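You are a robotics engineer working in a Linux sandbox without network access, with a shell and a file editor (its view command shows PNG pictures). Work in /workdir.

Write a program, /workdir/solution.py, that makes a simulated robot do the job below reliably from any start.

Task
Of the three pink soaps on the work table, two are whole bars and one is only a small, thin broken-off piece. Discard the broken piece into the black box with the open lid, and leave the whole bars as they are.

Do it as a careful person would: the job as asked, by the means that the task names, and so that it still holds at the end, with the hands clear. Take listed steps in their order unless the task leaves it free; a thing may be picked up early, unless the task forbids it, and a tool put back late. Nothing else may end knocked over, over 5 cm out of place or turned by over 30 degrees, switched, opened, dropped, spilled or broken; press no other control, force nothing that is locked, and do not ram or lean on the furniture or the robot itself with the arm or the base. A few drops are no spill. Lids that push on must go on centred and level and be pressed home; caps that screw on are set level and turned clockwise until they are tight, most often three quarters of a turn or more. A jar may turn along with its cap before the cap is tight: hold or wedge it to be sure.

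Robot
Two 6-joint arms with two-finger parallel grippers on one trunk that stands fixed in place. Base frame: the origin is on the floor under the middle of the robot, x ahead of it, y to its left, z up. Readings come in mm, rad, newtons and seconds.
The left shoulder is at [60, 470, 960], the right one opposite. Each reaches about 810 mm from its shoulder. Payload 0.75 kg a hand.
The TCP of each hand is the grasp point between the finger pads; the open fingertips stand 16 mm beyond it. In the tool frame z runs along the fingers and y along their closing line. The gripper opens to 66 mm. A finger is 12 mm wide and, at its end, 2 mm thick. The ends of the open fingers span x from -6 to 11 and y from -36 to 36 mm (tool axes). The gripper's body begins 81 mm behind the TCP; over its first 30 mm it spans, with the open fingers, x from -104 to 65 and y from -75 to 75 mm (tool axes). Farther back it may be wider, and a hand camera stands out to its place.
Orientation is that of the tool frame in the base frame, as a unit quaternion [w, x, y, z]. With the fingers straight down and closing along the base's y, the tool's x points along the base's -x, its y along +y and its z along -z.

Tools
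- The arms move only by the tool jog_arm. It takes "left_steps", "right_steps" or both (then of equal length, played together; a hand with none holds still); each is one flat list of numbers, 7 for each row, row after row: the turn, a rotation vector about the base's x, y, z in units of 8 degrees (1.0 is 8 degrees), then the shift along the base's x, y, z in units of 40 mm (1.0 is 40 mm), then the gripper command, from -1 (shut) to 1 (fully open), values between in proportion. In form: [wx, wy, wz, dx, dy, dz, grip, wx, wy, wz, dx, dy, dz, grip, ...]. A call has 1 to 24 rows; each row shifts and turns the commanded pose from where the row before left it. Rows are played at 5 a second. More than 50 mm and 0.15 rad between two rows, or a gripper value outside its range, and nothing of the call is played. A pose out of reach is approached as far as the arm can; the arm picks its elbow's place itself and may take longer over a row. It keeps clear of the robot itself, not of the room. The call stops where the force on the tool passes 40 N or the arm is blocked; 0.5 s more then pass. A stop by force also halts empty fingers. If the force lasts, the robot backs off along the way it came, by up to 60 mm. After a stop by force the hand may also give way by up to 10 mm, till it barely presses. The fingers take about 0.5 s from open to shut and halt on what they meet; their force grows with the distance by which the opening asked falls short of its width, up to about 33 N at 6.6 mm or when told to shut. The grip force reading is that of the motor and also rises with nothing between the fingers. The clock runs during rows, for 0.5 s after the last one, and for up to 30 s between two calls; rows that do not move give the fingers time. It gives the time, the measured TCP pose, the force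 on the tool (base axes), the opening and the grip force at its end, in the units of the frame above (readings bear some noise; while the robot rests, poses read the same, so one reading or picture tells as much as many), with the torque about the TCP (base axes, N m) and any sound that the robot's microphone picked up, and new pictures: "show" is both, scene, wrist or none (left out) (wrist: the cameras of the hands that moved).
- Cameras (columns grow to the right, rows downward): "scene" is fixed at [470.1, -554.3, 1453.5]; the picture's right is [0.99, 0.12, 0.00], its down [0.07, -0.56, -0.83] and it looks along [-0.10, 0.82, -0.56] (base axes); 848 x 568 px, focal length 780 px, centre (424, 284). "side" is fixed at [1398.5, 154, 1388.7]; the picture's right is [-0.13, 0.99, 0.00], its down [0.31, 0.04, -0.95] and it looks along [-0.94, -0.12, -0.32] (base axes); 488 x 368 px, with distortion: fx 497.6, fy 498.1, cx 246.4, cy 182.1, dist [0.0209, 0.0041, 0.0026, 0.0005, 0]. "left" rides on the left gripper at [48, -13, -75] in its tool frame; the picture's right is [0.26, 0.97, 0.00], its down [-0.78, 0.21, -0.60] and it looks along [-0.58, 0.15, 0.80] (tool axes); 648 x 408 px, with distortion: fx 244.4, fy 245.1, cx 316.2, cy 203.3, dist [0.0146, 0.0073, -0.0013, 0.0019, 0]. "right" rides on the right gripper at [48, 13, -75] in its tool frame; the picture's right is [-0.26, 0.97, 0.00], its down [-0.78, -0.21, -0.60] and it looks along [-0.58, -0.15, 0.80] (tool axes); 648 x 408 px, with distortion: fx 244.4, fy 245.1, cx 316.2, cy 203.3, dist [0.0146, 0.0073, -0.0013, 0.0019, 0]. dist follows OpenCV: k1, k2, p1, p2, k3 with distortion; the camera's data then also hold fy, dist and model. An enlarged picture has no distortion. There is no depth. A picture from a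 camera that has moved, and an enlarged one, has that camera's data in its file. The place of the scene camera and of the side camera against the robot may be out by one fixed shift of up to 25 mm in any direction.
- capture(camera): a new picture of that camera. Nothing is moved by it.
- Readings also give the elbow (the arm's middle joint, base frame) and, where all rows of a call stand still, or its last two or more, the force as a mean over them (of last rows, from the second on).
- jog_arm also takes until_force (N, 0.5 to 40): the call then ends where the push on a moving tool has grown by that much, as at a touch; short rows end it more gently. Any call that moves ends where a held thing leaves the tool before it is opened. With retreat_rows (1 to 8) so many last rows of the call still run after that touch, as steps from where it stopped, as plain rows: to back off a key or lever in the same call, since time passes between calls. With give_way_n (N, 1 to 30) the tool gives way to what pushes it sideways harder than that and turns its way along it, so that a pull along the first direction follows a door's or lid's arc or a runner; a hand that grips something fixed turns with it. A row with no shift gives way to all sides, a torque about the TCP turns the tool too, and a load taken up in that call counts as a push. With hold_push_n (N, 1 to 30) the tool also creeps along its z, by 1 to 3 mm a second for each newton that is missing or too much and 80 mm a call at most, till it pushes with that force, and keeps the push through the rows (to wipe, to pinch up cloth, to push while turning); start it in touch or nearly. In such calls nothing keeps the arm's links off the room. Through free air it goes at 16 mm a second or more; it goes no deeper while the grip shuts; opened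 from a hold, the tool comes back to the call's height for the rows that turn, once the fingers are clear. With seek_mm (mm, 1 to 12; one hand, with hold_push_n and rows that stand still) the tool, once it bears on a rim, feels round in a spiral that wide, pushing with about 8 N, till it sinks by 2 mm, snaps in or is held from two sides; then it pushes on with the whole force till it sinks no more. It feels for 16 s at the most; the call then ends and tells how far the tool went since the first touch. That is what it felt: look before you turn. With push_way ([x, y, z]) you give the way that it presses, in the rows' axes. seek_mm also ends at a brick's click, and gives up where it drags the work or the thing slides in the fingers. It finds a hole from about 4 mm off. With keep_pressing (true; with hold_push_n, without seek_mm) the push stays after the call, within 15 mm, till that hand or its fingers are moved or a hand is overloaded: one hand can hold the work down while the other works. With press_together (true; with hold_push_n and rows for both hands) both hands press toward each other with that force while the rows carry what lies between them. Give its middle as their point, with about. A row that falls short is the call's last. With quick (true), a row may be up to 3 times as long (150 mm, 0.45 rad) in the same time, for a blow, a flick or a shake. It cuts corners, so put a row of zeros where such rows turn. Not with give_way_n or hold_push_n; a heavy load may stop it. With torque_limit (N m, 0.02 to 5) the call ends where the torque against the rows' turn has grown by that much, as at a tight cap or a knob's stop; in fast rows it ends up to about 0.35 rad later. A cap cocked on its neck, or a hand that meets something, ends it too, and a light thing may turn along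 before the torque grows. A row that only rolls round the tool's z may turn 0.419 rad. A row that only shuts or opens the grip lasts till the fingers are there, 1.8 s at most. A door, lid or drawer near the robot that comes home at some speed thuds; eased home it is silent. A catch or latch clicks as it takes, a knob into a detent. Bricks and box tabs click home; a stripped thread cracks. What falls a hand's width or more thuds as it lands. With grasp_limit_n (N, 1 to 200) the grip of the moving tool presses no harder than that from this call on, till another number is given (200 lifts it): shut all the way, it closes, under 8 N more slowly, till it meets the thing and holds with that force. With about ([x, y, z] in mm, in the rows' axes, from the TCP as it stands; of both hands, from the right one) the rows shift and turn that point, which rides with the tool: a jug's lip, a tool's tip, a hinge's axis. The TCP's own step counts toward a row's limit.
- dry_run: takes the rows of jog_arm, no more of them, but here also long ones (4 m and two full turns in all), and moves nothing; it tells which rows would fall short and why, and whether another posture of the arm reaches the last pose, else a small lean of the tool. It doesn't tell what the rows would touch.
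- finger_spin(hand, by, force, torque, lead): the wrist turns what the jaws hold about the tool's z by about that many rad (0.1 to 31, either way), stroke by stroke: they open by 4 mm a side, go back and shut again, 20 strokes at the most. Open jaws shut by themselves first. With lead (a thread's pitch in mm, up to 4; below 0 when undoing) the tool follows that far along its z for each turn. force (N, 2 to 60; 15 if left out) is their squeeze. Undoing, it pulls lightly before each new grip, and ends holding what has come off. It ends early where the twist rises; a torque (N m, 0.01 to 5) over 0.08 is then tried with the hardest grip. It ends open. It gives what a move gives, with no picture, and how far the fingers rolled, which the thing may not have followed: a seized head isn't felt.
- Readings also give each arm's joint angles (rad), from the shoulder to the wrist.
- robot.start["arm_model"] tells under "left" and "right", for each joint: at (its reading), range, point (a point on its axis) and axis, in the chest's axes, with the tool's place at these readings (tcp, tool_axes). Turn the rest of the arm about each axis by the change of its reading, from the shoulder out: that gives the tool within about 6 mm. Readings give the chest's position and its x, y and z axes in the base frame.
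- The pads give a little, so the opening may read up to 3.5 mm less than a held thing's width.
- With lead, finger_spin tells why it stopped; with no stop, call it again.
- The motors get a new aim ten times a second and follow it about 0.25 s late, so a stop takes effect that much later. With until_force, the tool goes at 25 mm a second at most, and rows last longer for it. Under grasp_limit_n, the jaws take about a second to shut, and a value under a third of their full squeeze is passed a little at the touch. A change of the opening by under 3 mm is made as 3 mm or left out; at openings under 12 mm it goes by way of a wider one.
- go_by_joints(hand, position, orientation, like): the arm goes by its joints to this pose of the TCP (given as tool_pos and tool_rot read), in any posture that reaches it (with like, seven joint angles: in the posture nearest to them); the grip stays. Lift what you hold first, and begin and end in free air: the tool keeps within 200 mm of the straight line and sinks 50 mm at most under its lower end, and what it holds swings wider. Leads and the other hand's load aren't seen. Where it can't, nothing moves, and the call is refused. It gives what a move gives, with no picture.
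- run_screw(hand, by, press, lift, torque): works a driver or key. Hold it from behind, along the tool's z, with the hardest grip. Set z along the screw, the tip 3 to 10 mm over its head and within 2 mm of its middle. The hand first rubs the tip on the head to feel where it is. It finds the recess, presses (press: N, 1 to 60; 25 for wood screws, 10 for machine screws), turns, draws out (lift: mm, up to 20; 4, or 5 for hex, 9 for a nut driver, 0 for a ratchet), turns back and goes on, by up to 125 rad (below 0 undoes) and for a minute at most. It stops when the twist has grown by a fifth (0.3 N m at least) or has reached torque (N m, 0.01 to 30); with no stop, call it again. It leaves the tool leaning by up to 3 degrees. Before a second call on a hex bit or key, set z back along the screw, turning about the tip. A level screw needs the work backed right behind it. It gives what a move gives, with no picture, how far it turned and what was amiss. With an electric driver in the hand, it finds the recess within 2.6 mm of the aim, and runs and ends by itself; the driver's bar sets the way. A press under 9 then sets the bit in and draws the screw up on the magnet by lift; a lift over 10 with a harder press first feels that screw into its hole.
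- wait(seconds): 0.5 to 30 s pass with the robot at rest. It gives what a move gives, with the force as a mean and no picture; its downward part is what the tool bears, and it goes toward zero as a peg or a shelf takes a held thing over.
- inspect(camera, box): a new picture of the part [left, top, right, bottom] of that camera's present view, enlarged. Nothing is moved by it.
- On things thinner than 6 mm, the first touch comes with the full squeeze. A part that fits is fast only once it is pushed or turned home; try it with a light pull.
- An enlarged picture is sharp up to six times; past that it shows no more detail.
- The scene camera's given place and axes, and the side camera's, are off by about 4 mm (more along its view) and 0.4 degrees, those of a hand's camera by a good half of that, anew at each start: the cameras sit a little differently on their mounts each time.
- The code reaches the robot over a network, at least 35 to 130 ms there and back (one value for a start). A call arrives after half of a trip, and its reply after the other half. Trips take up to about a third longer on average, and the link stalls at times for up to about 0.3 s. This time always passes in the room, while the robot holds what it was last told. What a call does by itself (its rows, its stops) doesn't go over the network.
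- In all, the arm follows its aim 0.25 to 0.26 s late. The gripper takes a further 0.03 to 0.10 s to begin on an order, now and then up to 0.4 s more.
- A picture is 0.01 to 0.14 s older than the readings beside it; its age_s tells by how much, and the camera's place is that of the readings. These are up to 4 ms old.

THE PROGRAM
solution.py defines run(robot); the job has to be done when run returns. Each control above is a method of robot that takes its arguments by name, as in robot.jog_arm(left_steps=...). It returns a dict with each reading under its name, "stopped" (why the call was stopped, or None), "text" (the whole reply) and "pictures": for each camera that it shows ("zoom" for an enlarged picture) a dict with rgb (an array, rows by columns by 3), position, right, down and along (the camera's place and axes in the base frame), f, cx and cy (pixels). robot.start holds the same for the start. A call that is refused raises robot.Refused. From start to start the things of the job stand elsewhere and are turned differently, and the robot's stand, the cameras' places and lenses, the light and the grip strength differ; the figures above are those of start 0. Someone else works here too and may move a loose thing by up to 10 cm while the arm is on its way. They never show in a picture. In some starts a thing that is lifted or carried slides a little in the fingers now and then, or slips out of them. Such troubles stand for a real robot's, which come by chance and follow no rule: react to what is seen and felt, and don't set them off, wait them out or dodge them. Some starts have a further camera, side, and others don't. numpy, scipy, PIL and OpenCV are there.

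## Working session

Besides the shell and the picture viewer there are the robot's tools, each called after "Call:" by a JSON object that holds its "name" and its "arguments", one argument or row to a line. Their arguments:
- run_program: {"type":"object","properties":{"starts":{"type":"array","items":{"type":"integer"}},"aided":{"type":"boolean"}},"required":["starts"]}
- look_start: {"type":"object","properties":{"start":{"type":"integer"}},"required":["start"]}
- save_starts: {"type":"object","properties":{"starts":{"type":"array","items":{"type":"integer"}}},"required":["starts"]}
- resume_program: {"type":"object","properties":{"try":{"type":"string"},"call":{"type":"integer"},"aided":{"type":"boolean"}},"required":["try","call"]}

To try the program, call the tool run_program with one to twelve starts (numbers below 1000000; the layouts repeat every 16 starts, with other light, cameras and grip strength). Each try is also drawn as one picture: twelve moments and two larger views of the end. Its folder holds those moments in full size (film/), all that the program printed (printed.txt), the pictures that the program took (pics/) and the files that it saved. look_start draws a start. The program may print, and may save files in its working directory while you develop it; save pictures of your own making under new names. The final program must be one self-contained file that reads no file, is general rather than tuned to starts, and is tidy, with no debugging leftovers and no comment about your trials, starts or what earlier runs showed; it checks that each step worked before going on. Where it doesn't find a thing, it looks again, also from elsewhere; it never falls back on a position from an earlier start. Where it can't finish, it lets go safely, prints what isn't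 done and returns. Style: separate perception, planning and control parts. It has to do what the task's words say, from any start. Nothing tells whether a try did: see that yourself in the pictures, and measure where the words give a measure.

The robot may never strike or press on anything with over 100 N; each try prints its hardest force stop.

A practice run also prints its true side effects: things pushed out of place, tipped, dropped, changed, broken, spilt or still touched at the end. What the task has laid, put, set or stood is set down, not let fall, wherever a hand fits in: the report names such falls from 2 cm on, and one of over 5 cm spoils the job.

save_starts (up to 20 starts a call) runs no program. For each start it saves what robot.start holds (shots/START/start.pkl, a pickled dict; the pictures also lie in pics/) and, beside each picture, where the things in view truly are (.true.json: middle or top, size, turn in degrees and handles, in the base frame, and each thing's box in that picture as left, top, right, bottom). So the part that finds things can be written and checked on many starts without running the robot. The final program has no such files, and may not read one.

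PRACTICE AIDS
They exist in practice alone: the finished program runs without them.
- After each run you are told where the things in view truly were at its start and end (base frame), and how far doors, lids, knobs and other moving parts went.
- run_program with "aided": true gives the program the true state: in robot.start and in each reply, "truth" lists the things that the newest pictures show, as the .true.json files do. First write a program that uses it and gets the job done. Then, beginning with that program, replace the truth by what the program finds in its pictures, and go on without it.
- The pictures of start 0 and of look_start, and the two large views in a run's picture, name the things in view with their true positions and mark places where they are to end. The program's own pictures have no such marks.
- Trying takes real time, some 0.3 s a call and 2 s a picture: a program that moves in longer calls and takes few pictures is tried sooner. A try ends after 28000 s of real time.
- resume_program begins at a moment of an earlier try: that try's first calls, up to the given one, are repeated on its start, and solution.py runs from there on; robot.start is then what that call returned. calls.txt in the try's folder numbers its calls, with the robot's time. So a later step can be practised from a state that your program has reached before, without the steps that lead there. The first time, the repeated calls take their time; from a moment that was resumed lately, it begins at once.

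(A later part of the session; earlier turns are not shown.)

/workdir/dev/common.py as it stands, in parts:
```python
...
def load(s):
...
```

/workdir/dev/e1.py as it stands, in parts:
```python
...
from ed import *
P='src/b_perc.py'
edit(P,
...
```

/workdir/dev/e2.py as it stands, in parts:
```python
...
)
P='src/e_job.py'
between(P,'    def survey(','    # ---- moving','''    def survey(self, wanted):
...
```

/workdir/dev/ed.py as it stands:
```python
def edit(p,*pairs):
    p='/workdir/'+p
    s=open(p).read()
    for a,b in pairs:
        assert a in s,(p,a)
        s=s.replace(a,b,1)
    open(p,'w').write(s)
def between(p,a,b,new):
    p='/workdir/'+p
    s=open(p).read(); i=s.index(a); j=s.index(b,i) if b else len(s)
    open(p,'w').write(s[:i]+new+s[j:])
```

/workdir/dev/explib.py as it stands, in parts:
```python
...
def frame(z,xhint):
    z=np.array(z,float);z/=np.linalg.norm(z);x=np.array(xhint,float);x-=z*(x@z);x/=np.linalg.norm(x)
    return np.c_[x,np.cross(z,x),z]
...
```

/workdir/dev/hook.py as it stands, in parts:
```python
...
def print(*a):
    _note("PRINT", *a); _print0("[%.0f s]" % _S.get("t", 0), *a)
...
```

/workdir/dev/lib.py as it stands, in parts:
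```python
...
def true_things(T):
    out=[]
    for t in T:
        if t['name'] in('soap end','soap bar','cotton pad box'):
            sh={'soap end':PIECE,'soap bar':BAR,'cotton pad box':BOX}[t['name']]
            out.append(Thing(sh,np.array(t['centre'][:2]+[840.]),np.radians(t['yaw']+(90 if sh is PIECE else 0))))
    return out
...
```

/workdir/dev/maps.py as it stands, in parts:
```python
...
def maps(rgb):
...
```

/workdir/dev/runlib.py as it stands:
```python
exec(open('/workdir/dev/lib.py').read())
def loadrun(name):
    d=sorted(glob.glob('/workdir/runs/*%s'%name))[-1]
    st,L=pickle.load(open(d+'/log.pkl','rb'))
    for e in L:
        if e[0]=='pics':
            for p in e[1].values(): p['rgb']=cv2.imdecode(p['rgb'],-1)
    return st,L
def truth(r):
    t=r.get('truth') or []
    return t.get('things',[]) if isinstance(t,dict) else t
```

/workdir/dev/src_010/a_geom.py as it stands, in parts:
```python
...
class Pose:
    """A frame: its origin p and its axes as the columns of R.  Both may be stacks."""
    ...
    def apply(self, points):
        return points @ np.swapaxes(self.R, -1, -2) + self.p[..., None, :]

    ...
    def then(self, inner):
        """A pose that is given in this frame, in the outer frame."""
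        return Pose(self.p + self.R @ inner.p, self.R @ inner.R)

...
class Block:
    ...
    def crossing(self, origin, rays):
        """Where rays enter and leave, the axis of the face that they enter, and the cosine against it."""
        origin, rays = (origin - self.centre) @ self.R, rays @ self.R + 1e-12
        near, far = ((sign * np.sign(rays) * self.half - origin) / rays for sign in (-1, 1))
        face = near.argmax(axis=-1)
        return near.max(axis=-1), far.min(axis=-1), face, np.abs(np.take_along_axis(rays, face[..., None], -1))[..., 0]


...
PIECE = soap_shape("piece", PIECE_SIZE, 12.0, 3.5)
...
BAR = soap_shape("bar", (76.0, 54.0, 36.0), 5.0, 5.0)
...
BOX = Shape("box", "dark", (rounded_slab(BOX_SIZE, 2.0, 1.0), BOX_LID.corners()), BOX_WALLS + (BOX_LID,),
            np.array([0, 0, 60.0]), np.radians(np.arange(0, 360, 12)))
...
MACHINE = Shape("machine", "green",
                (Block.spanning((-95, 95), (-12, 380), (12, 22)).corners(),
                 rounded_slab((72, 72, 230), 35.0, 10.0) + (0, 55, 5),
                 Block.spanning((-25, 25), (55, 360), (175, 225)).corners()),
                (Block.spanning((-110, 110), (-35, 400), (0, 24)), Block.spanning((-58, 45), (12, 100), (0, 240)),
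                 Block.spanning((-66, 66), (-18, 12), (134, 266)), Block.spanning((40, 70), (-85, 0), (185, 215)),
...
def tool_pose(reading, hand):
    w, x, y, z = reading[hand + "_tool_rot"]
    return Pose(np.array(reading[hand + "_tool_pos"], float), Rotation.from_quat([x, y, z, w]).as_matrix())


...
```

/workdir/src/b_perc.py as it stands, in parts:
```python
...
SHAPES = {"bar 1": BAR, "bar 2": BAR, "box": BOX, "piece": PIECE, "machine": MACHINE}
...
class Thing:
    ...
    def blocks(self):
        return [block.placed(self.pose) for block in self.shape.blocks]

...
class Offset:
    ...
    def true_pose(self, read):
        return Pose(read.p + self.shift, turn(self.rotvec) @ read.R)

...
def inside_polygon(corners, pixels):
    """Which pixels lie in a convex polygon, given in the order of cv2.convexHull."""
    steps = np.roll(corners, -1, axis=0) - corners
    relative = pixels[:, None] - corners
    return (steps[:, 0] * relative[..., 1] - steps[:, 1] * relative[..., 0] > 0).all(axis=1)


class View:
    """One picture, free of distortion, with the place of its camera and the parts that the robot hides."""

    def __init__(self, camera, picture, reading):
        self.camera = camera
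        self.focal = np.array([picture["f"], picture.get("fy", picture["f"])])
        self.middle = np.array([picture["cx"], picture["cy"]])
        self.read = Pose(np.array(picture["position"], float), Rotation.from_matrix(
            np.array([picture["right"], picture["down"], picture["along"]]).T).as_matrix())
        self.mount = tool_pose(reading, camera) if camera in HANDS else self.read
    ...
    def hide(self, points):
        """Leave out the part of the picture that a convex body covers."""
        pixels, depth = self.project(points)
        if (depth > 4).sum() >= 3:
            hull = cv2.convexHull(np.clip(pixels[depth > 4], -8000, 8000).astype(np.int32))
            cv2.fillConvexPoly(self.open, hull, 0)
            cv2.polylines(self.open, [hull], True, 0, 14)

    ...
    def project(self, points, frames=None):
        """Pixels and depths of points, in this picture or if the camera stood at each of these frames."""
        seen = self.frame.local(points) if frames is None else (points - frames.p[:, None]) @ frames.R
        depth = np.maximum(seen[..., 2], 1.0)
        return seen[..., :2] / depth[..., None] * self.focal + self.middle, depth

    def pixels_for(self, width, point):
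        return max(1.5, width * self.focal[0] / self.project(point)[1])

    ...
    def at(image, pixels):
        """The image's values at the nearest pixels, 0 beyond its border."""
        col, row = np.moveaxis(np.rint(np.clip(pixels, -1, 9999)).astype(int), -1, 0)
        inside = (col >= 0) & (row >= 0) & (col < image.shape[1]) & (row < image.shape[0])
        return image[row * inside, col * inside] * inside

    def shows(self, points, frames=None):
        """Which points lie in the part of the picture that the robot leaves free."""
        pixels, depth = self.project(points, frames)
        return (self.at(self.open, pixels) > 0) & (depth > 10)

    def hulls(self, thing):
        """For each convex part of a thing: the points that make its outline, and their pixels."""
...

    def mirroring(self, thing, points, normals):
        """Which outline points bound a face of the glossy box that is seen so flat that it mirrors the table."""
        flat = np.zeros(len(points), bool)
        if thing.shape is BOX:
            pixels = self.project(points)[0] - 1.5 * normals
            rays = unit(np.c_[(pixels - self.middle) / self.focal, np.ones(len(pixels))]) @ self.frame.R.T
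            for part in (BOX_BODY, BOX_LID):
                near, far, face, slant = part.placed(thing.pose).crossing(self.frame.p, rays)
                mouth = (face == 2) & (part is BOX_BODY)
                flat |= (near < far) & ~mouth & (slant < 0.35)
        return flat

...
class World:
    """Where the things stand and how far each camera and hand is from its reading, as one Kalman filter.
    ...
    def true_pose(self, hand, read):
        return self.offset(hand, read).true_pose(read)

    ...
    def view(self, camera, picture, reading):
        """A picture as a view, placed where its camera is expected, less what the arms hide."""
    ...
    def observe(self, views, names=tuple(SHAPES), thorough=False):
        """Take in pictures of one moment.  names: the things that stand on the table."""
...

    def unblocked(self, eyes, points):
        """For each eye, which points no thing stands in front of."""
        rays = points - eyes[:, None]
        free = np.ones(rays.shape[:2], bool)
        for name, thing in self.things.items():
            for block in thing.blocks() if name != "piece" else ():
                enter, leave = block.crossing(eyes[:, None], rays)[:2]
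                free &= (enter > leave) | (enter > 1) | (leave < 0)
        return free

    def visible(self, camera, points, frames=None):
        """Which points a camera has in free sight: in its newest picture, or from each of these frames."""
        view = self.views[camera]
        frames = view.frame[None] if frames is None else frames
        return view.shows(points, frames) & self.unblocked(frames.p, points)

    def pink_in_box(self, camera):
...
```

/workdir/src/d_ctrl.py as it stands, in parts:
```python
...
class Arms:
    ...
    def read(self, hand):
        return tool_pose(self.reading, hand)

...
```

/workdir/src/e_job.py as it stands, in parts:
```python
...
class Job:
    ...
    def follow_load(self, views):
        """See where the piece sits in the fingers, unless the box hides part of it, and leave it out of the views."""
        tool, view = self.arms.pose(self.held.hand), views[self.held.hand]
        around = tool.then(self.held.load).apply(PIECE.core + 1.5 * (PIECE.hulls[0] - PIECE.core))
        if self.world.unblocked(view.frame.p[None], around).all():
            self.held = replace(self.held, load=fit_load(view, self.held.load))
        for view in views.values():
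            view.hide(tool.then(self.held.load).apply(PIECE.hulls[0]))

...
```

View /workdir/dev/v.png

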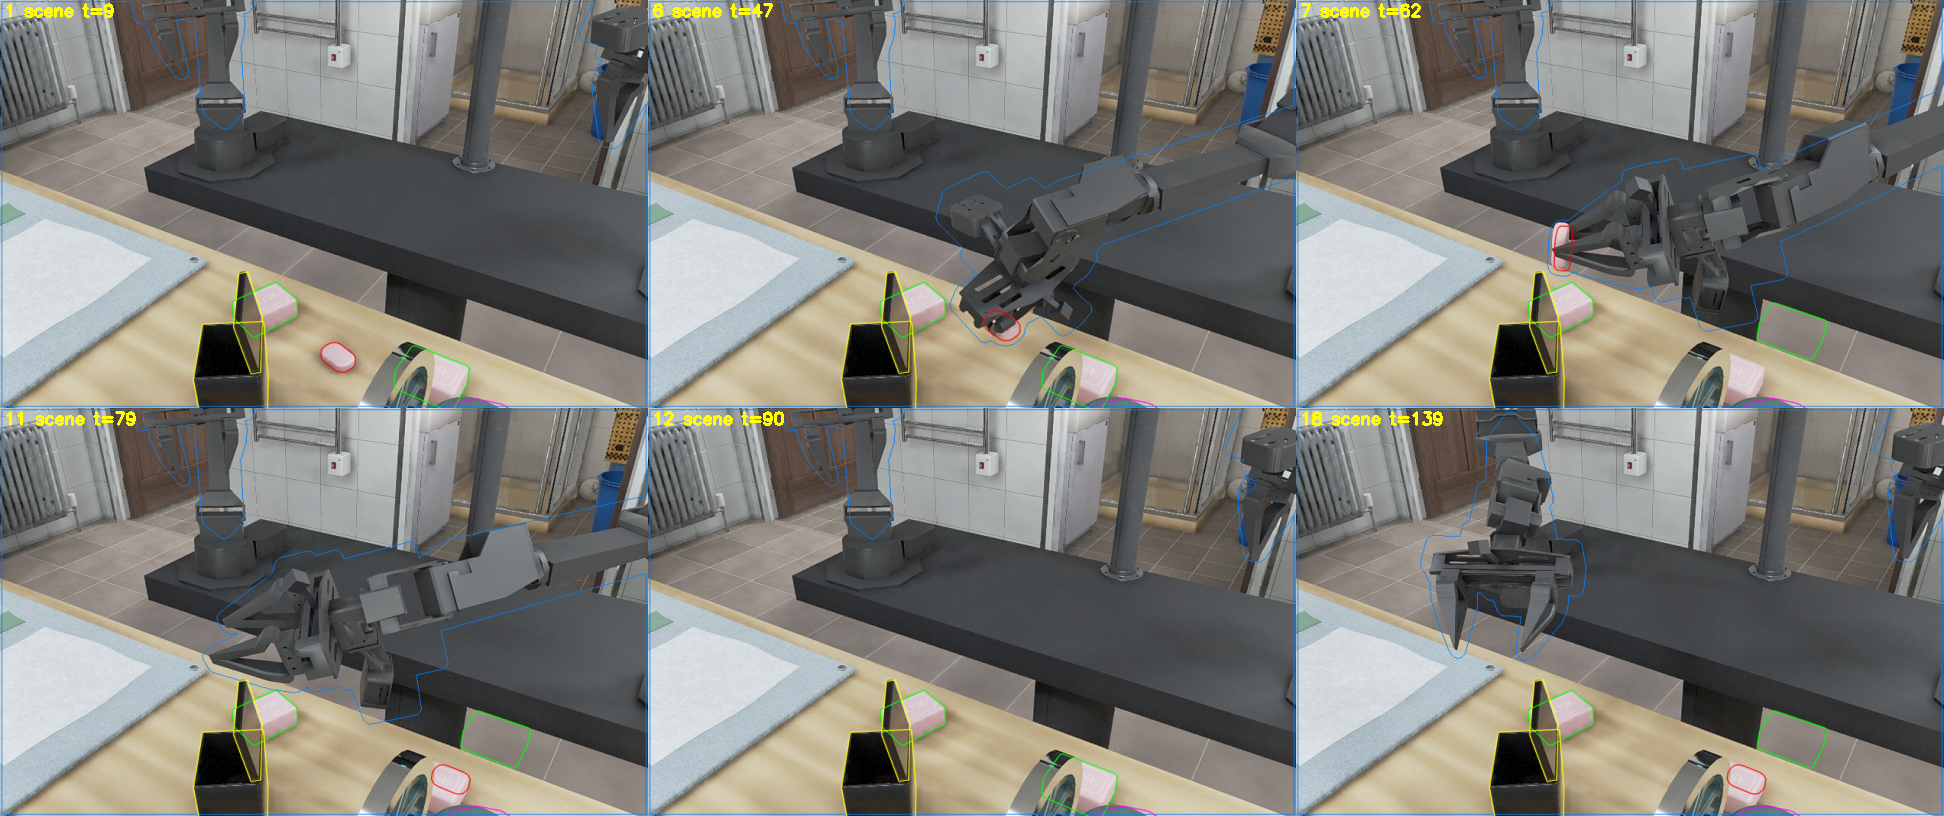

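```bash
cd /workdir && cat > dev/s3.py <<'E'
exec(open('/workdir/dev/lib.py').read())
for s in range(36):
    d,T=load(s); w=World(d); bx=min(t.p[0] for t in true_things(T) if t.shape is BAR)
    for c in ('scene',):
        v=w.view(c,d['pictures'][c],d)
        g=np.array(np.meshgrid(np.arange(200,520,10),np.arange(-400,480,10),840.)).reshape(3,-1,32).transpose(2,1,0)
        sh=v.shows(g); wd=v.at(v.maps['wood'],v.project(g)[0])*sh
        share=wd.sum(1)/np.maximum(sh.sum(1),1)
        print('%2d'%s,c[:2],int(bx),''.join('%d'%min(9,10*x) for x in share), 'edge',200+10*np.argmax(share>0.5*share.max()), 'piece x',[int(t.p[0]) for t in true_things(T) if t.shape is PIECE])
E
python dev/s3.py
```

```text
 0 sc 400 00000000000999999655556689999999 edge 310 piece x [385]
 1 sc 400 00000332339997555555445555555554 edge 300 piece x [504]
 2 sc 450 00055655543322999976433333455554 edge 230 piece x [438]
 3 sc 450 00003322222222249997655555567888 edge 360 piece x [408]
 4 sc 450 07777777777878999999766666789999 edge 210 piece x [559]
 5 sc 400 11100001099998654555557788888755 edge 290 piece x [366]
 6 sc 400 00001101699964444444455555444444 edge 280 piece x [496]
 7 sc 400 00000000057399987765444455777777 edge 290 piece x [362]
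 8 sc 450 00002555755554479996655555566777 edge 250 piece x [410]
 9 sc 400 00000000999754445444455554444444 edge 280 piece x [364]
10 sc 400 00023332223999875555666677776666 edge 310 piece x [368]
11 sc 400 00221111219999886666666788888886 edge 300 piece x [485]
12 sc 450 00000002222222387743433322223444 edge 350 piece x [470]
13 sc 400 00000000008999775555655788888887 edge 300 piece x [424]
14 sc 400 02110000099977654444455666544333 edge 290 piece x [452]
15 sc 400 00000222244999866666555444333333 edge 310 piece x [531]
16 sc 400 00000000009999998666667899999997 edge 300 piece x [385]
17 sc 400 00011111110999965444444556653321 edge 310 piece x [504]
18 sc 450 00111101000020099997643334446766 edge 350 piece x [438]
19 sc 450 00003443444464799965555555556665 edge 320 piece x [408]
20 sc 450 13232222222254999776555555677888 edge 320 piece x [559]
21 sc 400 00000000199975544443334555444444 edge 290 piece x [366]
22 sc 400 00001000007999654444444555554442 edge 300 piece x [496]
23 sc 400 00000022699654444445456665555554 edge 280 piece x [362]
24 sc 450 00000001000005999655566666788888 edge 330 piece x [410]
25 sc 400 00111110009999755555555677777655 edge 300 piece x [364]
26 sc 400 32222111299976544455556654333222 edge 290 piece x [368]
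27 sc 400 00111110009998754444556777665444 edge 300 piece x [485]
28 sc 450 00000000000000006999554443344444 edge 360 piece x [470]
29 sc 400 00000110009997655444433456666544 edge 300 piece x [424]
30 sc 400 00000000079996666555544444454544 edge 290 piece x [452]
31 sc 400 00000000029998766566667888887774 edge 300 piece x [531]
32 sc 400 21111115999975555555677777665433 edge 270 piece x [385]
33 sc 400 00001116997665544445566666555445 edge 270 piece x [504]
34 sc 450 00000000000000097766552223335888 edge 350 piece x [438]
35 sc 450 00777778888779997655555556787776 edge 220 piece x [408]
```

```bash
cd /workdir && python - <<'E'
import sys; sys.path.insert(0,'/workdir/dev')
from ed import *
P='src/b_perc.py'
between(P,'''        pixels, depth = self.project(points)
        clear = np.ones(len(points), bool)''','''    def mirroring(''','''        pixels, margin = self.project(points)[0], max(3, self.pixels_for(3, thing.core))
        alike = [other for other in others if other.shape.colour == thing.shape.colour]
        clear = unblocked(self.frame.p[None], points, [other for other in others if other not in alike])[0]
        for other in alike:
            for _, cover in self.hulls(other) if other is not thing else ():
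                clear &= ~inside_polygon(cover, pixels + 2 * normals)
                clear &= ~inside_polygon(cover, pixels - margin * normals)
        return points, normals, clear

''')
edit(P,('''class View:
''','''def unblocked(eyes, points, things):
    """For each eye, which points none of these things stands in front of."""
    rays = points - eyes[:, None]
    free = np.ones(rays.shape[:2], bool)
    for thing in things:
        for block in thing.blocks():
            enter, leave = block.crossing(eyes[:, None], rays)[:2]
            free &= (enter > leave) | (enter > 1) | (leave < 0)
    return free


class View:
'''),
('''        return view.shows(points, frames) & self.unblocked(frames.p, points)
''','''        tall = [thing for name, thing in self.things.items() if name != "piece"]
        return view.shows(points, frames) & unblocked(frames.p, points, tall)
'''))
between(P,'    def unblocked(self','    def visible(','')
edit('src/e_job.py',('if self.world.unblocked(view.frame.p[None], around).all():','if unblocked(view.frame.p[None], around, self.world.things.values()).all():'))
E
sed -n '/def follow_load/,/def look/p' src/e_job.py; for r in runs/01[012]*; do echo -n "$r "; grep "look 1 " $r/notes.txt | grep -o "me:[^ ]*" || echo NONE; done
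```

```text
    def follow_load(self, views):
        """See where the piece sits in the fingers, unless the box hides part of it, and leave it out of the views."""
        tool, view = self.arms.pose(self.held.hand), views[self.held.hand]
        around = tool.then(self.held.load).apply(PIECE.core + 1.5 * (PIECE.hulls[0] - PIECE.core))
        if unblocked(view.frame.p[None], around, self.world.things.values()).all():
            self.held = replace(self.held, load=fit_load(view, self.held.load))
        for view in views.values():
            view.hide(tool.then(self.held.load).apply(PIECE.hulls[0]))

    def look(self, *cameras, thorough=False):
runs/010_start10 me:0.16/0.00/0.28/0.18
runs/010_start11 me:0.16/0.09/0.22/0.31
runs/010_start12 me:0.08/0.39/0.28/0.24
runs/010_start14 me:0.00/0.12/0.23/0.26
runs/010_start15 me:0.28/0.01/0.21/0.42
runs/010_start2 me:0.05/0.52/0.20/0.36
runs/010_start8 me:0.08/-0.03/0.09/0.24
runs/010_start9 me:0.05/0.27/0.32/0.32
runs/011_start11 me:0.30/0.10/0.12/0.31
runs/011_start16 me:0.51/0.00/0.23/0.32
runs/011_start17 me:0.00/0.02/0.29/0.34
runs/011_start18 me:0.05/0.45/0.35/0.20
runs/011_start19 me:0.11/0.03/0.27/0.07
runs/011_start20 me:0.50/0.05/0.26/0.41
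runs/011_start21 me:0.06/0.03/0.32/0.33
runs/011_start8 me:0.07/-0.04/0.00/0.26
runs/012_start22 me:-0.01/0.00/0.12/0.08
runs/012_start23 me:0.01/0.05/0.31/0.23
runs/012_start24 me:0.16/0.23/0.16/0.34
runs/012_start25 me:0.00/0.36/0.20/0.26
runs/012_start26 me:0.00/0.07/0.33/0.36
runs/012_start27 me:0.00/0.46/0.24/0.34
runs/012_start28 me:0.01/0.23/0.32/0.39
runs/012_start29 me:0.06/0.15/0.34/0.23
runs/012_start30 me:0.03/0.01/0.22/0.34
runs/012_start31 me:0.29/0.07/0.29/0.31
runs/012_start32 me:0.13/0.06/0.17/0.33
runs/012_start33 me:0.04/0.04/0.37/0.27
```

```bash
cd /workdir && cat > dev/replay.py <<'E'
# replays all looks of logged runs through the present perception; prints only what is amiss
exec(open('/workdir/dev/runlib.py').read())
import time
drop=sys.argv[1].split(',')
def wrong(w,known):
    out=[]; es={}
    for n,t in w.things.items():
        c=[x for x in known if x.shape is t.shape]
        if not c:
            if t.shape is not MACHINE: out.append(n+' PHANTOM')
            continue
        x=min(c,key=lambda x:np.linalg.norm(x.p-t.p)); per=360 if t.shape in(BOX,MACHINE) else 180
        es[n]=np.r_[(t.p-x.p)[:2],(np.degrees(t.yaw-x.yaw)+per/2)%per-per/2]
    m=np.median([e[:2] for n,e in es.items() if n!='machine'],0)
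    for n,e in es.items():
        e=e-np.r_[m,0]
        if np.linalg.norm(e[:2])>(12 if n=='machine' else 5) or abs(e[2])>5: out.append('%s off %s'%(n,e.round()))
    return out+[n+' NONE' for n in SHAPES if n not in w.things and n!='piece']
for name in sys.argv[2:]:
    st,L=loadrun(name); w=World(st); known={}; t0=time.process_time()
    def learn(r):
        for t in truth(r):
            if 'crank' in t['name']: known['m']=Thing(MACHINE,np.array(t['pivot'][:2]+[840.]),0.)
            for x in true_things([t]):
                key=x.shape.name+(' a' if x.shape is BAR and abs(abs(t['yaw'])-90)<30 else ''); known[key]=x
    learn(st)
    for c in [c for c in ('scene','side','left','right') if c in st['pictures'] and c not in drop]: w.observe([w.view(c,st['pictures'][c],st)])
    P=[(e,L[i+1]) for i,e in enumerate(L[:-1]) if e[0]=='pics' and L[i+1][0]=='obs']
    lines=[]
    for k,(e,o) in enumerate(P[:26]):
        vs=[w.view(c,p,e[2]) for c,p in e[1].items() if c not in drop]; learn(e[2]); before=dict(w.things)
        if o[6]:
            for v in vs: v.hide(w.true_pose(o[6][0],tool_pose(e[2],o[6][0])).then(Pose(*o[6][1:])).apply(PIECE.hulls[0]))
        w.observe(vs,o[3],o[4])
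        new=[n for n,t in w.things.items() if before.get(n) is not t and k and n!='machine']; gone=[n for n in before if n not in w.things and not (n=='piece' and o[6])]
        bad=wrong(w,list(known.values()))
        if new or gone or bad: lines.append('   look %d t=%.0f new %s gone %s %s'%(k+1,e[2]['time_s'],new,gone,bad))
    print(name,'%.0fs'%(time.process_time()-t0),*lines[:8],sep='\n' if lines else ' ',flush=True)
E
export OMP_NUM_THREADS=1 OPENBLAS_NUM_THREADS=1; R=$(ls runs | grep -E "^0(0[78]|1)"); A=$(echo "$R" | awk 'NR%2'); B=$(echo "$R" | awk 'NR%2==0'); (python dev/replay.py none $A > dev/o1.txt 2>&1 & python dev/replay.py none $B > dev/o2.txt 2>&1; wait); cat dev/o1.txt dev/o2.txt | cut -c1-200
```

```text
007_start0 16s
008_start1 16s
008_start3
16s
   look 3 t=36 new ['piece'] gone [] []
008_start5
14s
   look 4 t=43 new ['piece'] gone [] []
010_start10
21s
   look 4 t=33 new ['piece'] gone [] []
010_start12 27s
010_start15 22s
010_start8 58s
011_start11 21s
011_start17 19s
011_start19 23s
011_start21 24s
012_start22
29s
   look 1 t=8 new [] gone [] ['machine off [ 1. 31.  1.]']
   look 2 t=28 new [] gone [] ['machine off [ 1. 31.  1.]']
   look 3 t=30 new [] gone [] ['machine off [ 1. 31.  1.]']
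   look 4 t=35 new ['piece'] gone [] ['machine off [ 1. 31.  1.]']
   look 5 t=43 new [] gone [] ['machine off [  0. -19.   1.]']
   look 6 t=66 new [] gone [] ['machine off [  0. -19.   1.]']
   look 7 t=69 new [] gone [] ['machine off [  1. -19.   1.]']
   look 8 t=73 new [] gone [] ['machine off [  0. -19.   1.]']
012_start24 21s
012_start26 17s
012_start28 45s
012_start30
21s
   look 14 t=96 new ['piece'] gone [] ['piece off [-245.  175.  -71.]']
   look 15 t=105 new [] gone [] ['piece off [-245.  176.  -72.]']
012_start32 21s
007_start13
23s
   look 3 t=34 new [] gone ['piece'] []
   look 4 t=37 new ['piece'] gone [] []
008_start2
24s
   look 11 t=74 new [] gone [] ['box off [-3.  4. -6.]']
   look 12 t=78 new [] gone [] ['box off [-8.  9. -9.]']
   look 13 t=83 new [] gone [] ['box off [ -7.   8. -10.]']
   look 14 t=90 new [] gone [] ['box off [ 9. 25. -4.]']
   look 15 t=99 new [] gone [] ['box off [ 9. 24. -3.]']
   look 16 t=101 new [] gone [] ['box off [ 9. 24. -3.]']
   look 17 t=106 new [] gone [] ['box off [ 7. 24. -1.]']
   look 18 t=110 new [] gone [] ['box off [ 7. 23. -0.]']
008_start4 14s
008_start6 15s
010_start11
28s
   look 14 t=84 new ['piece'] gone [] ['piece off [ 0. -5.  2.]']
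010_start14 16s
010_start2 22s
010_start9 21s
011_start16 28s
011_start18 23s
011_start20 25s
011_start8
29s
   look 3 t=32 new ['piece'] gone [] []
012_start23 21s
012_start25 19s
012_start27 16s
012_start29 19s
012_start31 21s
012_start33 20s
```

```bash
cd /workdir && ls && ls dev runs | head -100 && wc -l src/*.py && cat src/a_geom.py
```

```text
__pycache__
dev
pics
runs
shots
solution.py
src
start0
dev:
acc.py
build.sh
cal.pkl
cal.py
cal2.py
col.py
common.py
e1.py
e2.py
ed.py
explib.py
fin.py
hook.py
k1.py
lay.py
lib.py
m_left_0.png
m_left_1.png
m_left_2.png
m_left_3.png
m_right_0.png
m_right_1.png
m_right_2.png
m_right_3.png
m_scene_0.png
m_scene_1.png
m_scene_2.png
m_scene_3.png
m_side_0.png
m_side_1.png
m_side_2.png
m_side_3.png
maps.py
mv.py
o1.txt
o2.txt
p1.py
p2.py
replay.py
runlib.py
s1.py
s1.txt
s2.py
s3.py
shape.py
show.py
src_008
src_010
t1.py
t2.py
t3.py
t4.py
t5.py
t6.py
track.py
v.png
v1.png
v11.png
v8.png

runs:
002_start0
003_start0
004_start0
004_start12
004_start5
005_start12
006_start7
007_start0
007_start13
008_start1
008_start2
008_start3
008_start4
008_start5
008_start6
010_start10
010_start11
010_start12
010_start14
010_start15
010_start2
010_start8
010_start9
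011_start11
011_start16
011_start17
011_start18
011_start19
011_start20
011_start21
011_start8
012_start22
012_start23
012_start24
012_start25
012_start26
012_start27
012_start28
  263 src/a_geom.py
  584 src/b_perc.py
  321 src/c_plan.py
   98 src/d_ctrl.py
  256 src/e_job.py
 1522 total
"""Pick the broken-off piece of soap from the work table and discard it into the open black box.

Parts of this file: geometry (sizes of the things and of the hand), perception (outlines of
known shapes fitted to the pictures), planning (reach and clearance), control (moves that are
corrected by what the hand camera sees) and the job itself.  Lengths are in mm, angles in rad.
"""
import itertools
from collections import Counter
from copy import copy
from dataclasses import dataclass, replace

import cv2
import numpy as np
from scipy.linalg import block_diag
from scipy.spatial.transform import Rotation

# ======================================================================================
# Geometry
# ======================================================================================

TABLE_Z = 840.0
UP = np.array([0.0, 0.0, 1.0])
HANDS = ("left", "right")
RNG = np.random.default_rng(0)


def other_hand(hand):
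    return HANDS[1 - HANDS.index(hand)]


def turn(rotvec):
    return Rotation.from_rotvec(rotvec).as_matrix()


def rotvec_of(matrix):
    return Rotation.from_matrix(matrix).as_rotvec()


def unit(v):
    return v / np.linalg.norm(v, axis=-1, keepdims=True)


def ramp(value, zero, one):
    return np.clip((value - zero) / (one - zero), 0.0, 1.0)


@dataclass(frozen=True)
class Pose:
    """A frame: its origin p and its axes as the columns of R.  Both may be stacks."""
    p: np.ndarray
    R: np.ndarray

    def __getitem__(self, index):
        return Pose(self.p[index], self.R[index])

    def apply(self, points):
        return points @ np.swapaxes(self.R, -1, -2) + self.p[..., None, :]

    def local(self, points):
        return (points - self.p) @ self.R

    def shifted(self, shift):
        return Pose(self.p + shift, self.R)

    def backed(self, distance):
        """The pose drawn back along its own z."""
        return self.shifted(-distance * self.R[..., 2])

    def then(self, inner):
        """A pose that is given in this frame, in the outer frame."""
        return Pose(self.p + self.R @ inner.p, self.R @ inner.R)

    def inverse(self):
        return Pose(-self.p @ self.R, self.R.T)

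    def relative(self, other):
        """Another pose in this frame."""
        return self.inverse().then(other)

    def step_to(self, other):
        """The shift and the turn, as six numbers in the outer frame, that lead to another pose."""
        return np.concatenate([other.p - self.p, rotvec_of(other.R @ np.swapaxes(self.R, -1, -2))], axis=-1)

    def stepped(self, step):
        return Pose(self.p + step[..., :3], turn(step[..., 3:]) @ self.R)

    def line_to(self, other):
        """Poses along the straight way to another pose."""
        return self.stepped(np.linspace(0, 1, 200)[:, None] * self.step_to(other))


@dataclass(frozen=True)
class Block:
    """An oriented cuboid."""
    centre: np.ndarray
    half: np.ndarray
    R: np.ndarray

    @staticmethod
    def spanning(xs, ys, zs):
        low, high = np.array([xs, ys, zs], float).T
        return Block((low + high) / 2, (high - low) / 2, np.eye(3))

    def placed(self, pose):
        return Block(pose.p + pose.R @ self.centre, self.half, pose.R @ self.R)

    def corners(self):
        return self.centre + (np.array(list(itertools.product((-1, 1), repeat=3))) * self.half) @ self.R.T

    def distance(self, points):
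        """Signed distance of points from the surface."""
        q = np.abs((points - self.centre) @ self.R) - self.half
        return np.linalg.norm(np.maximum(q, 0), axis=-1) + np.minimum(q.max(axis=-1), 0)

    def crossing(self, origin, rays):
        """Where rays enter and leave, the axis of the face that they enter, and the cosine against it."""
        origin, rays = (origin - self.centre) @ self.R, rays @ self.R + 1e-12
        near, far = ((sign * np.sign(rays) * self.half - origin) / rays for sign in (-1, 1))
        face = near.argmax(axis=-1)
        return near.max(axis=-1), far.min(axis=-1), face, np.abs(np.take_along_axis(rays, face[..., None], -1))[..., 0]


def rounded_slab(size, corner, edge):
    """Vertices of a slab that stands on z = 0, with round corners and round upper and lower edges."""
    vertices = []
    for rise, inset in ((0, 1), (0.3, 0.3), (1, 0)):
        for angle in np.radians([0, 30, 60, 90]):
            radius = corner - inset * edge
            x = size[0] / 2 - corner + radius * np.cos(angle)
            y = size[1] / 2 - corner + radius * np.sin(angle)
            vertices += itertools.product((-x, x), (-y, y), (rise * edge, size[2] - rise * edge))
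    return np.unique(np.round(vertices, 3), axis=0)


@dataclass(frozen=True, eq=False)
class Shape:
    """A kind of thing in its own frame, whose origin lies on the table."""
    name: str
    colour: str        # the colour map in which it stands out
    hulls: tuple       # vertices of the convex parts that make its outline
    blocks: tuple      # what the hand has to keep clear of
    core: np.ndarray   # a point well inside it
    yaws: np.ndarray   # the turns at which it is looked for


def soap_shape(name, size, corner, edge):
    x, y, z = size
    return Shape(name, "pink", (rounded_slab(size, corner, edge),),
                 (Block.spanning((-x / 2, x / 2), (-y / 2, y / 2), (0, z)),),
                 np.array([0, 0, z / 2]), np.radians(np.arange(0, 180, 15)))


PIECE_SIZE = np.array([46.0, 31.0, 14.0])
PIECE = soap_shape("piece", PIECE_SIZE, 12.0, 3.5)
HELD_PIECE = replace(PIECE, colour="held")
BAR = soap_shape("bar", (76.0, 54.0, 36.0), 5.0, 5.0)

# The box has its hinge on its +y side; the open lid leans a little over the mouth.
BOX_SIZE = np.array([88.0, 70.0, 102.0])
BOX_WALL = 3.0
BOX_MOUTH = BOX_SIZE[:2] / 2 - BOX_WALL      # half its length and width
BOX_BODY = Block.spanning((-44, 44), (-35, 35), (0, 102))
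BOX_LID = Block.spanning((-44, 44), (-68.5, 1.5), (-9, 1)).placed(
    Pose(np.array([0, 32.7, 111.0]), turn([-np.radians(80), 0, 0])))
LID_FACE = ((102, 109, 178), (32, 24, 12))      # heights, and the y of the lid's inner face at them
BOX_WALLS = (Block.spanning((-44, -41), (-35, 35), (0, 102)), Block.spanning((41, 44), (-35, 35), (0, 102)),
             Block.spanning((-44, 44), (-35, -32), (0, 102)), Block.spanning((-44, 44), (32, 35), (0, 102)))
BOX = Shape("box", "dark", (rounded_slab(BOX_SIZE, 2.0, 1.0), BOX_LID.corners()), BOX_WALLS + (BOX_LID,),
            np.array([0, 0, 60.0]), np.radians(np.arange(0, 360, 12)))

# The sewing machine, from the point under its wheel: only ever an obstacle.
MACHINE = Shape("machine", "green",
                (Block.spanning((-95, 95), (-12, 380), (12, 22)).corners(),
                 rounded_slab((72, 72, 230), 35.0, 10.0) + (0, 55, 5),
                 Block.spanning((-25, 25), (55, 360), (175, 225)).corners()),
                (Block.spanning((-110, 110), (-35, 400), (0, 24)), Block.spanning((-58, 45), (12, 100), (0, 240)),
                 Block.spanning((-66, 66), (-18, 12), (134, 266)), Block.spanning((40, 70), (-85, 0), (185, 215)),
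                 Block.spanning((-45, 45), (55, 400), (0, 290))),
                np.array([-70, 15, 22.0]), np.radians([-5, 0, 5]))

# The hand in the tool frame.  A finger's rows: z, x from, x to, and y from, y to outside its pad.
FINGERTIP = 16.0
FULL_OPENING = 66.0
LINK_RADIUS = 42.0
FINGER_SECTIONS = np.array([[16, -5, 8, 0, 2], [-10, -13, 15, 2, 15], [-35, -22, 21, 4, 25],
                            [-55, -30, 30, 6, 28], [-64, -28, 28, 7, 28], [-76, -21, 21, 7, 28]], float)
HAND_BLOCKS = (Block.spanning((-22, 24), (-77, 77), (-107, -76)),
               Block.spanning((-116, -62), (-26, 26), (-143, -98)),
               Block.spanning((-62, 33), (-32, 32), (-180, -90)))
HAND_CAMERA = {"left": Block.spanning((24, 66), (-26, -2), (-97, -72)),
               "right": Block.spanning((24, 66), (2, 26), (-97, -72))}


def finger_points(opening, side, sections=FINGER_SECTIONS):
    return np.array([(x, side * (opening / 2 + y), z) for z, x0, x1, y0, y1 in sections
                     for x in (x0, x1) for y in (y0, y1)])


def tool_pose(reading, hand):
    w, x, y, z = reading[hand + "_tool_rot"]
    return Pose(np.array(reading[hand + "_tool_pos"], float), Rotation.from_quat([x, y, z, w]).as_matrix())


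class Kinematics:
    """One arm.  Its joints: waist, upper arm and forearm from the vertical, forearm roll, wrist bend, spin."""

    def __init__(self, start, hand):
        model = start["arm_model"][hand]
        points = np.array(model["point"]) @ np.array(start["chest axes"]) + start["chest position"]
        self.shoulder = points[1]
        self.upper, self.fore = (np.linalg.norm(points[b] - points[a]) for a, b in ((1, 3), (3, 5)))
        self.tool = np.linalg.norm(np.array(model["tcp"]) - model["point"][5])
        upper_arm, outward = points[3] - points[1], unit((points[5] - points[1])[:2])
        crank = np.arctan2(upper_arm[:2] @ outward, upper_arm[2]) - model["at"][1]
        ranges = np.array(model["range"])
        self.low = np.array([ranges[0, 0], ranges[1, 0] + crank, 0, ranges[4, 0], 0.15, ranges[6, 0]])
        self.high = np.array([ranges[0, 1], ranges[1, 1] + crank, np.pi, ranges[4, 1], ranges[5, 1], ranges[6, 1]])

    def wrist(self, pose):
        return pose.p - self.tool * pose.R[..., 2]

    def stretch(self, pose):
        """How far the wrist is from the shoulder, as a share of the straight arm."""
        return np.linalg.norm(self.wrist(pose) - self.shoulder, axis=-1) / (self.upper + self.fore)

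    def joints(self, pose):
        x, y, z = np.moveaxis(self.wrist(pose) - self.shoulder, -1, 0)
        span, slope = np.sqrt(x * x + y * y + z * z), np.arctan2(np.hypot(x, y), z)

        def corner(near, far):
            return np.arccos(np.clip((span ** 2 + near ** 2 - far ** 2) / (2 * span * near), -1, 1))

        waist, fore = np.arctan2(y, x), slope + corner(self.fore, self.upper)
        W = np.swapaxes(self._turns("ZY", waist, fore), -1, -2) @ pose.R
        return np.stack([waist, slope - corner(self.upper, self.fore), fore,
                         np.arctan2(W[..., 1, 2], W[..., 0, 2]), np.arccos(np.clip(W[..., 2, 2], -1, 1)),
                         np.arctan2(W[..., 2, 1], -W[..., 2, 0])], axis=-1)

    @staticmethod
    def _turns(axes, *angles):
        return Rotation.from_euler(axes, np.stack(angles, axis=-1)).as_matrix()

    def elbow(self, q):
        return self.shoulder + self.upper * self._turns("ZY", q[..., 0], q[..., 1])[..., 2]

    def pose(self, q):
        forearm = self._turns("ZY", q[..., 0], q[..., 2])
        R = forearm @ self._turns("ZYZ", q[..., 3], q[..., 4], q[..., 5])
        return Pose(self.elbow(q) + self.fore * forearm[..., 2] + self.tool * R[..., 2], R)

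    def slack(self, q):
        """The angle left to the nearest end of a joint's travel."""
        return np.minimum(q - self.low, self.high - q).min(axis=-1)

    def jacobian(self, pose):
        """Shift (rows 0 to 2) and turn (rows 3 to 5) of the tool for a turn of each joint."""
        q, wrist = self.joints(pose), self.wrist(pose)
        elbow, across = self.elbow(q), np.array([-np.sin(q[0]), np.cos(q[0]), 0])
        forearm, fingers = unit(wrist - elbow), pose.R[:, 2]
        axes = np.array([UP, across, across, forearm, unit(np.cross(forearm, fingers)), fingers])
        pivots = np.array([self.shoulder, self.shoulder, elbow, wrist, wrist, wrist])
        return np.vstack([np.cross(axes, pose.p - pivots).T, axes.T])
```

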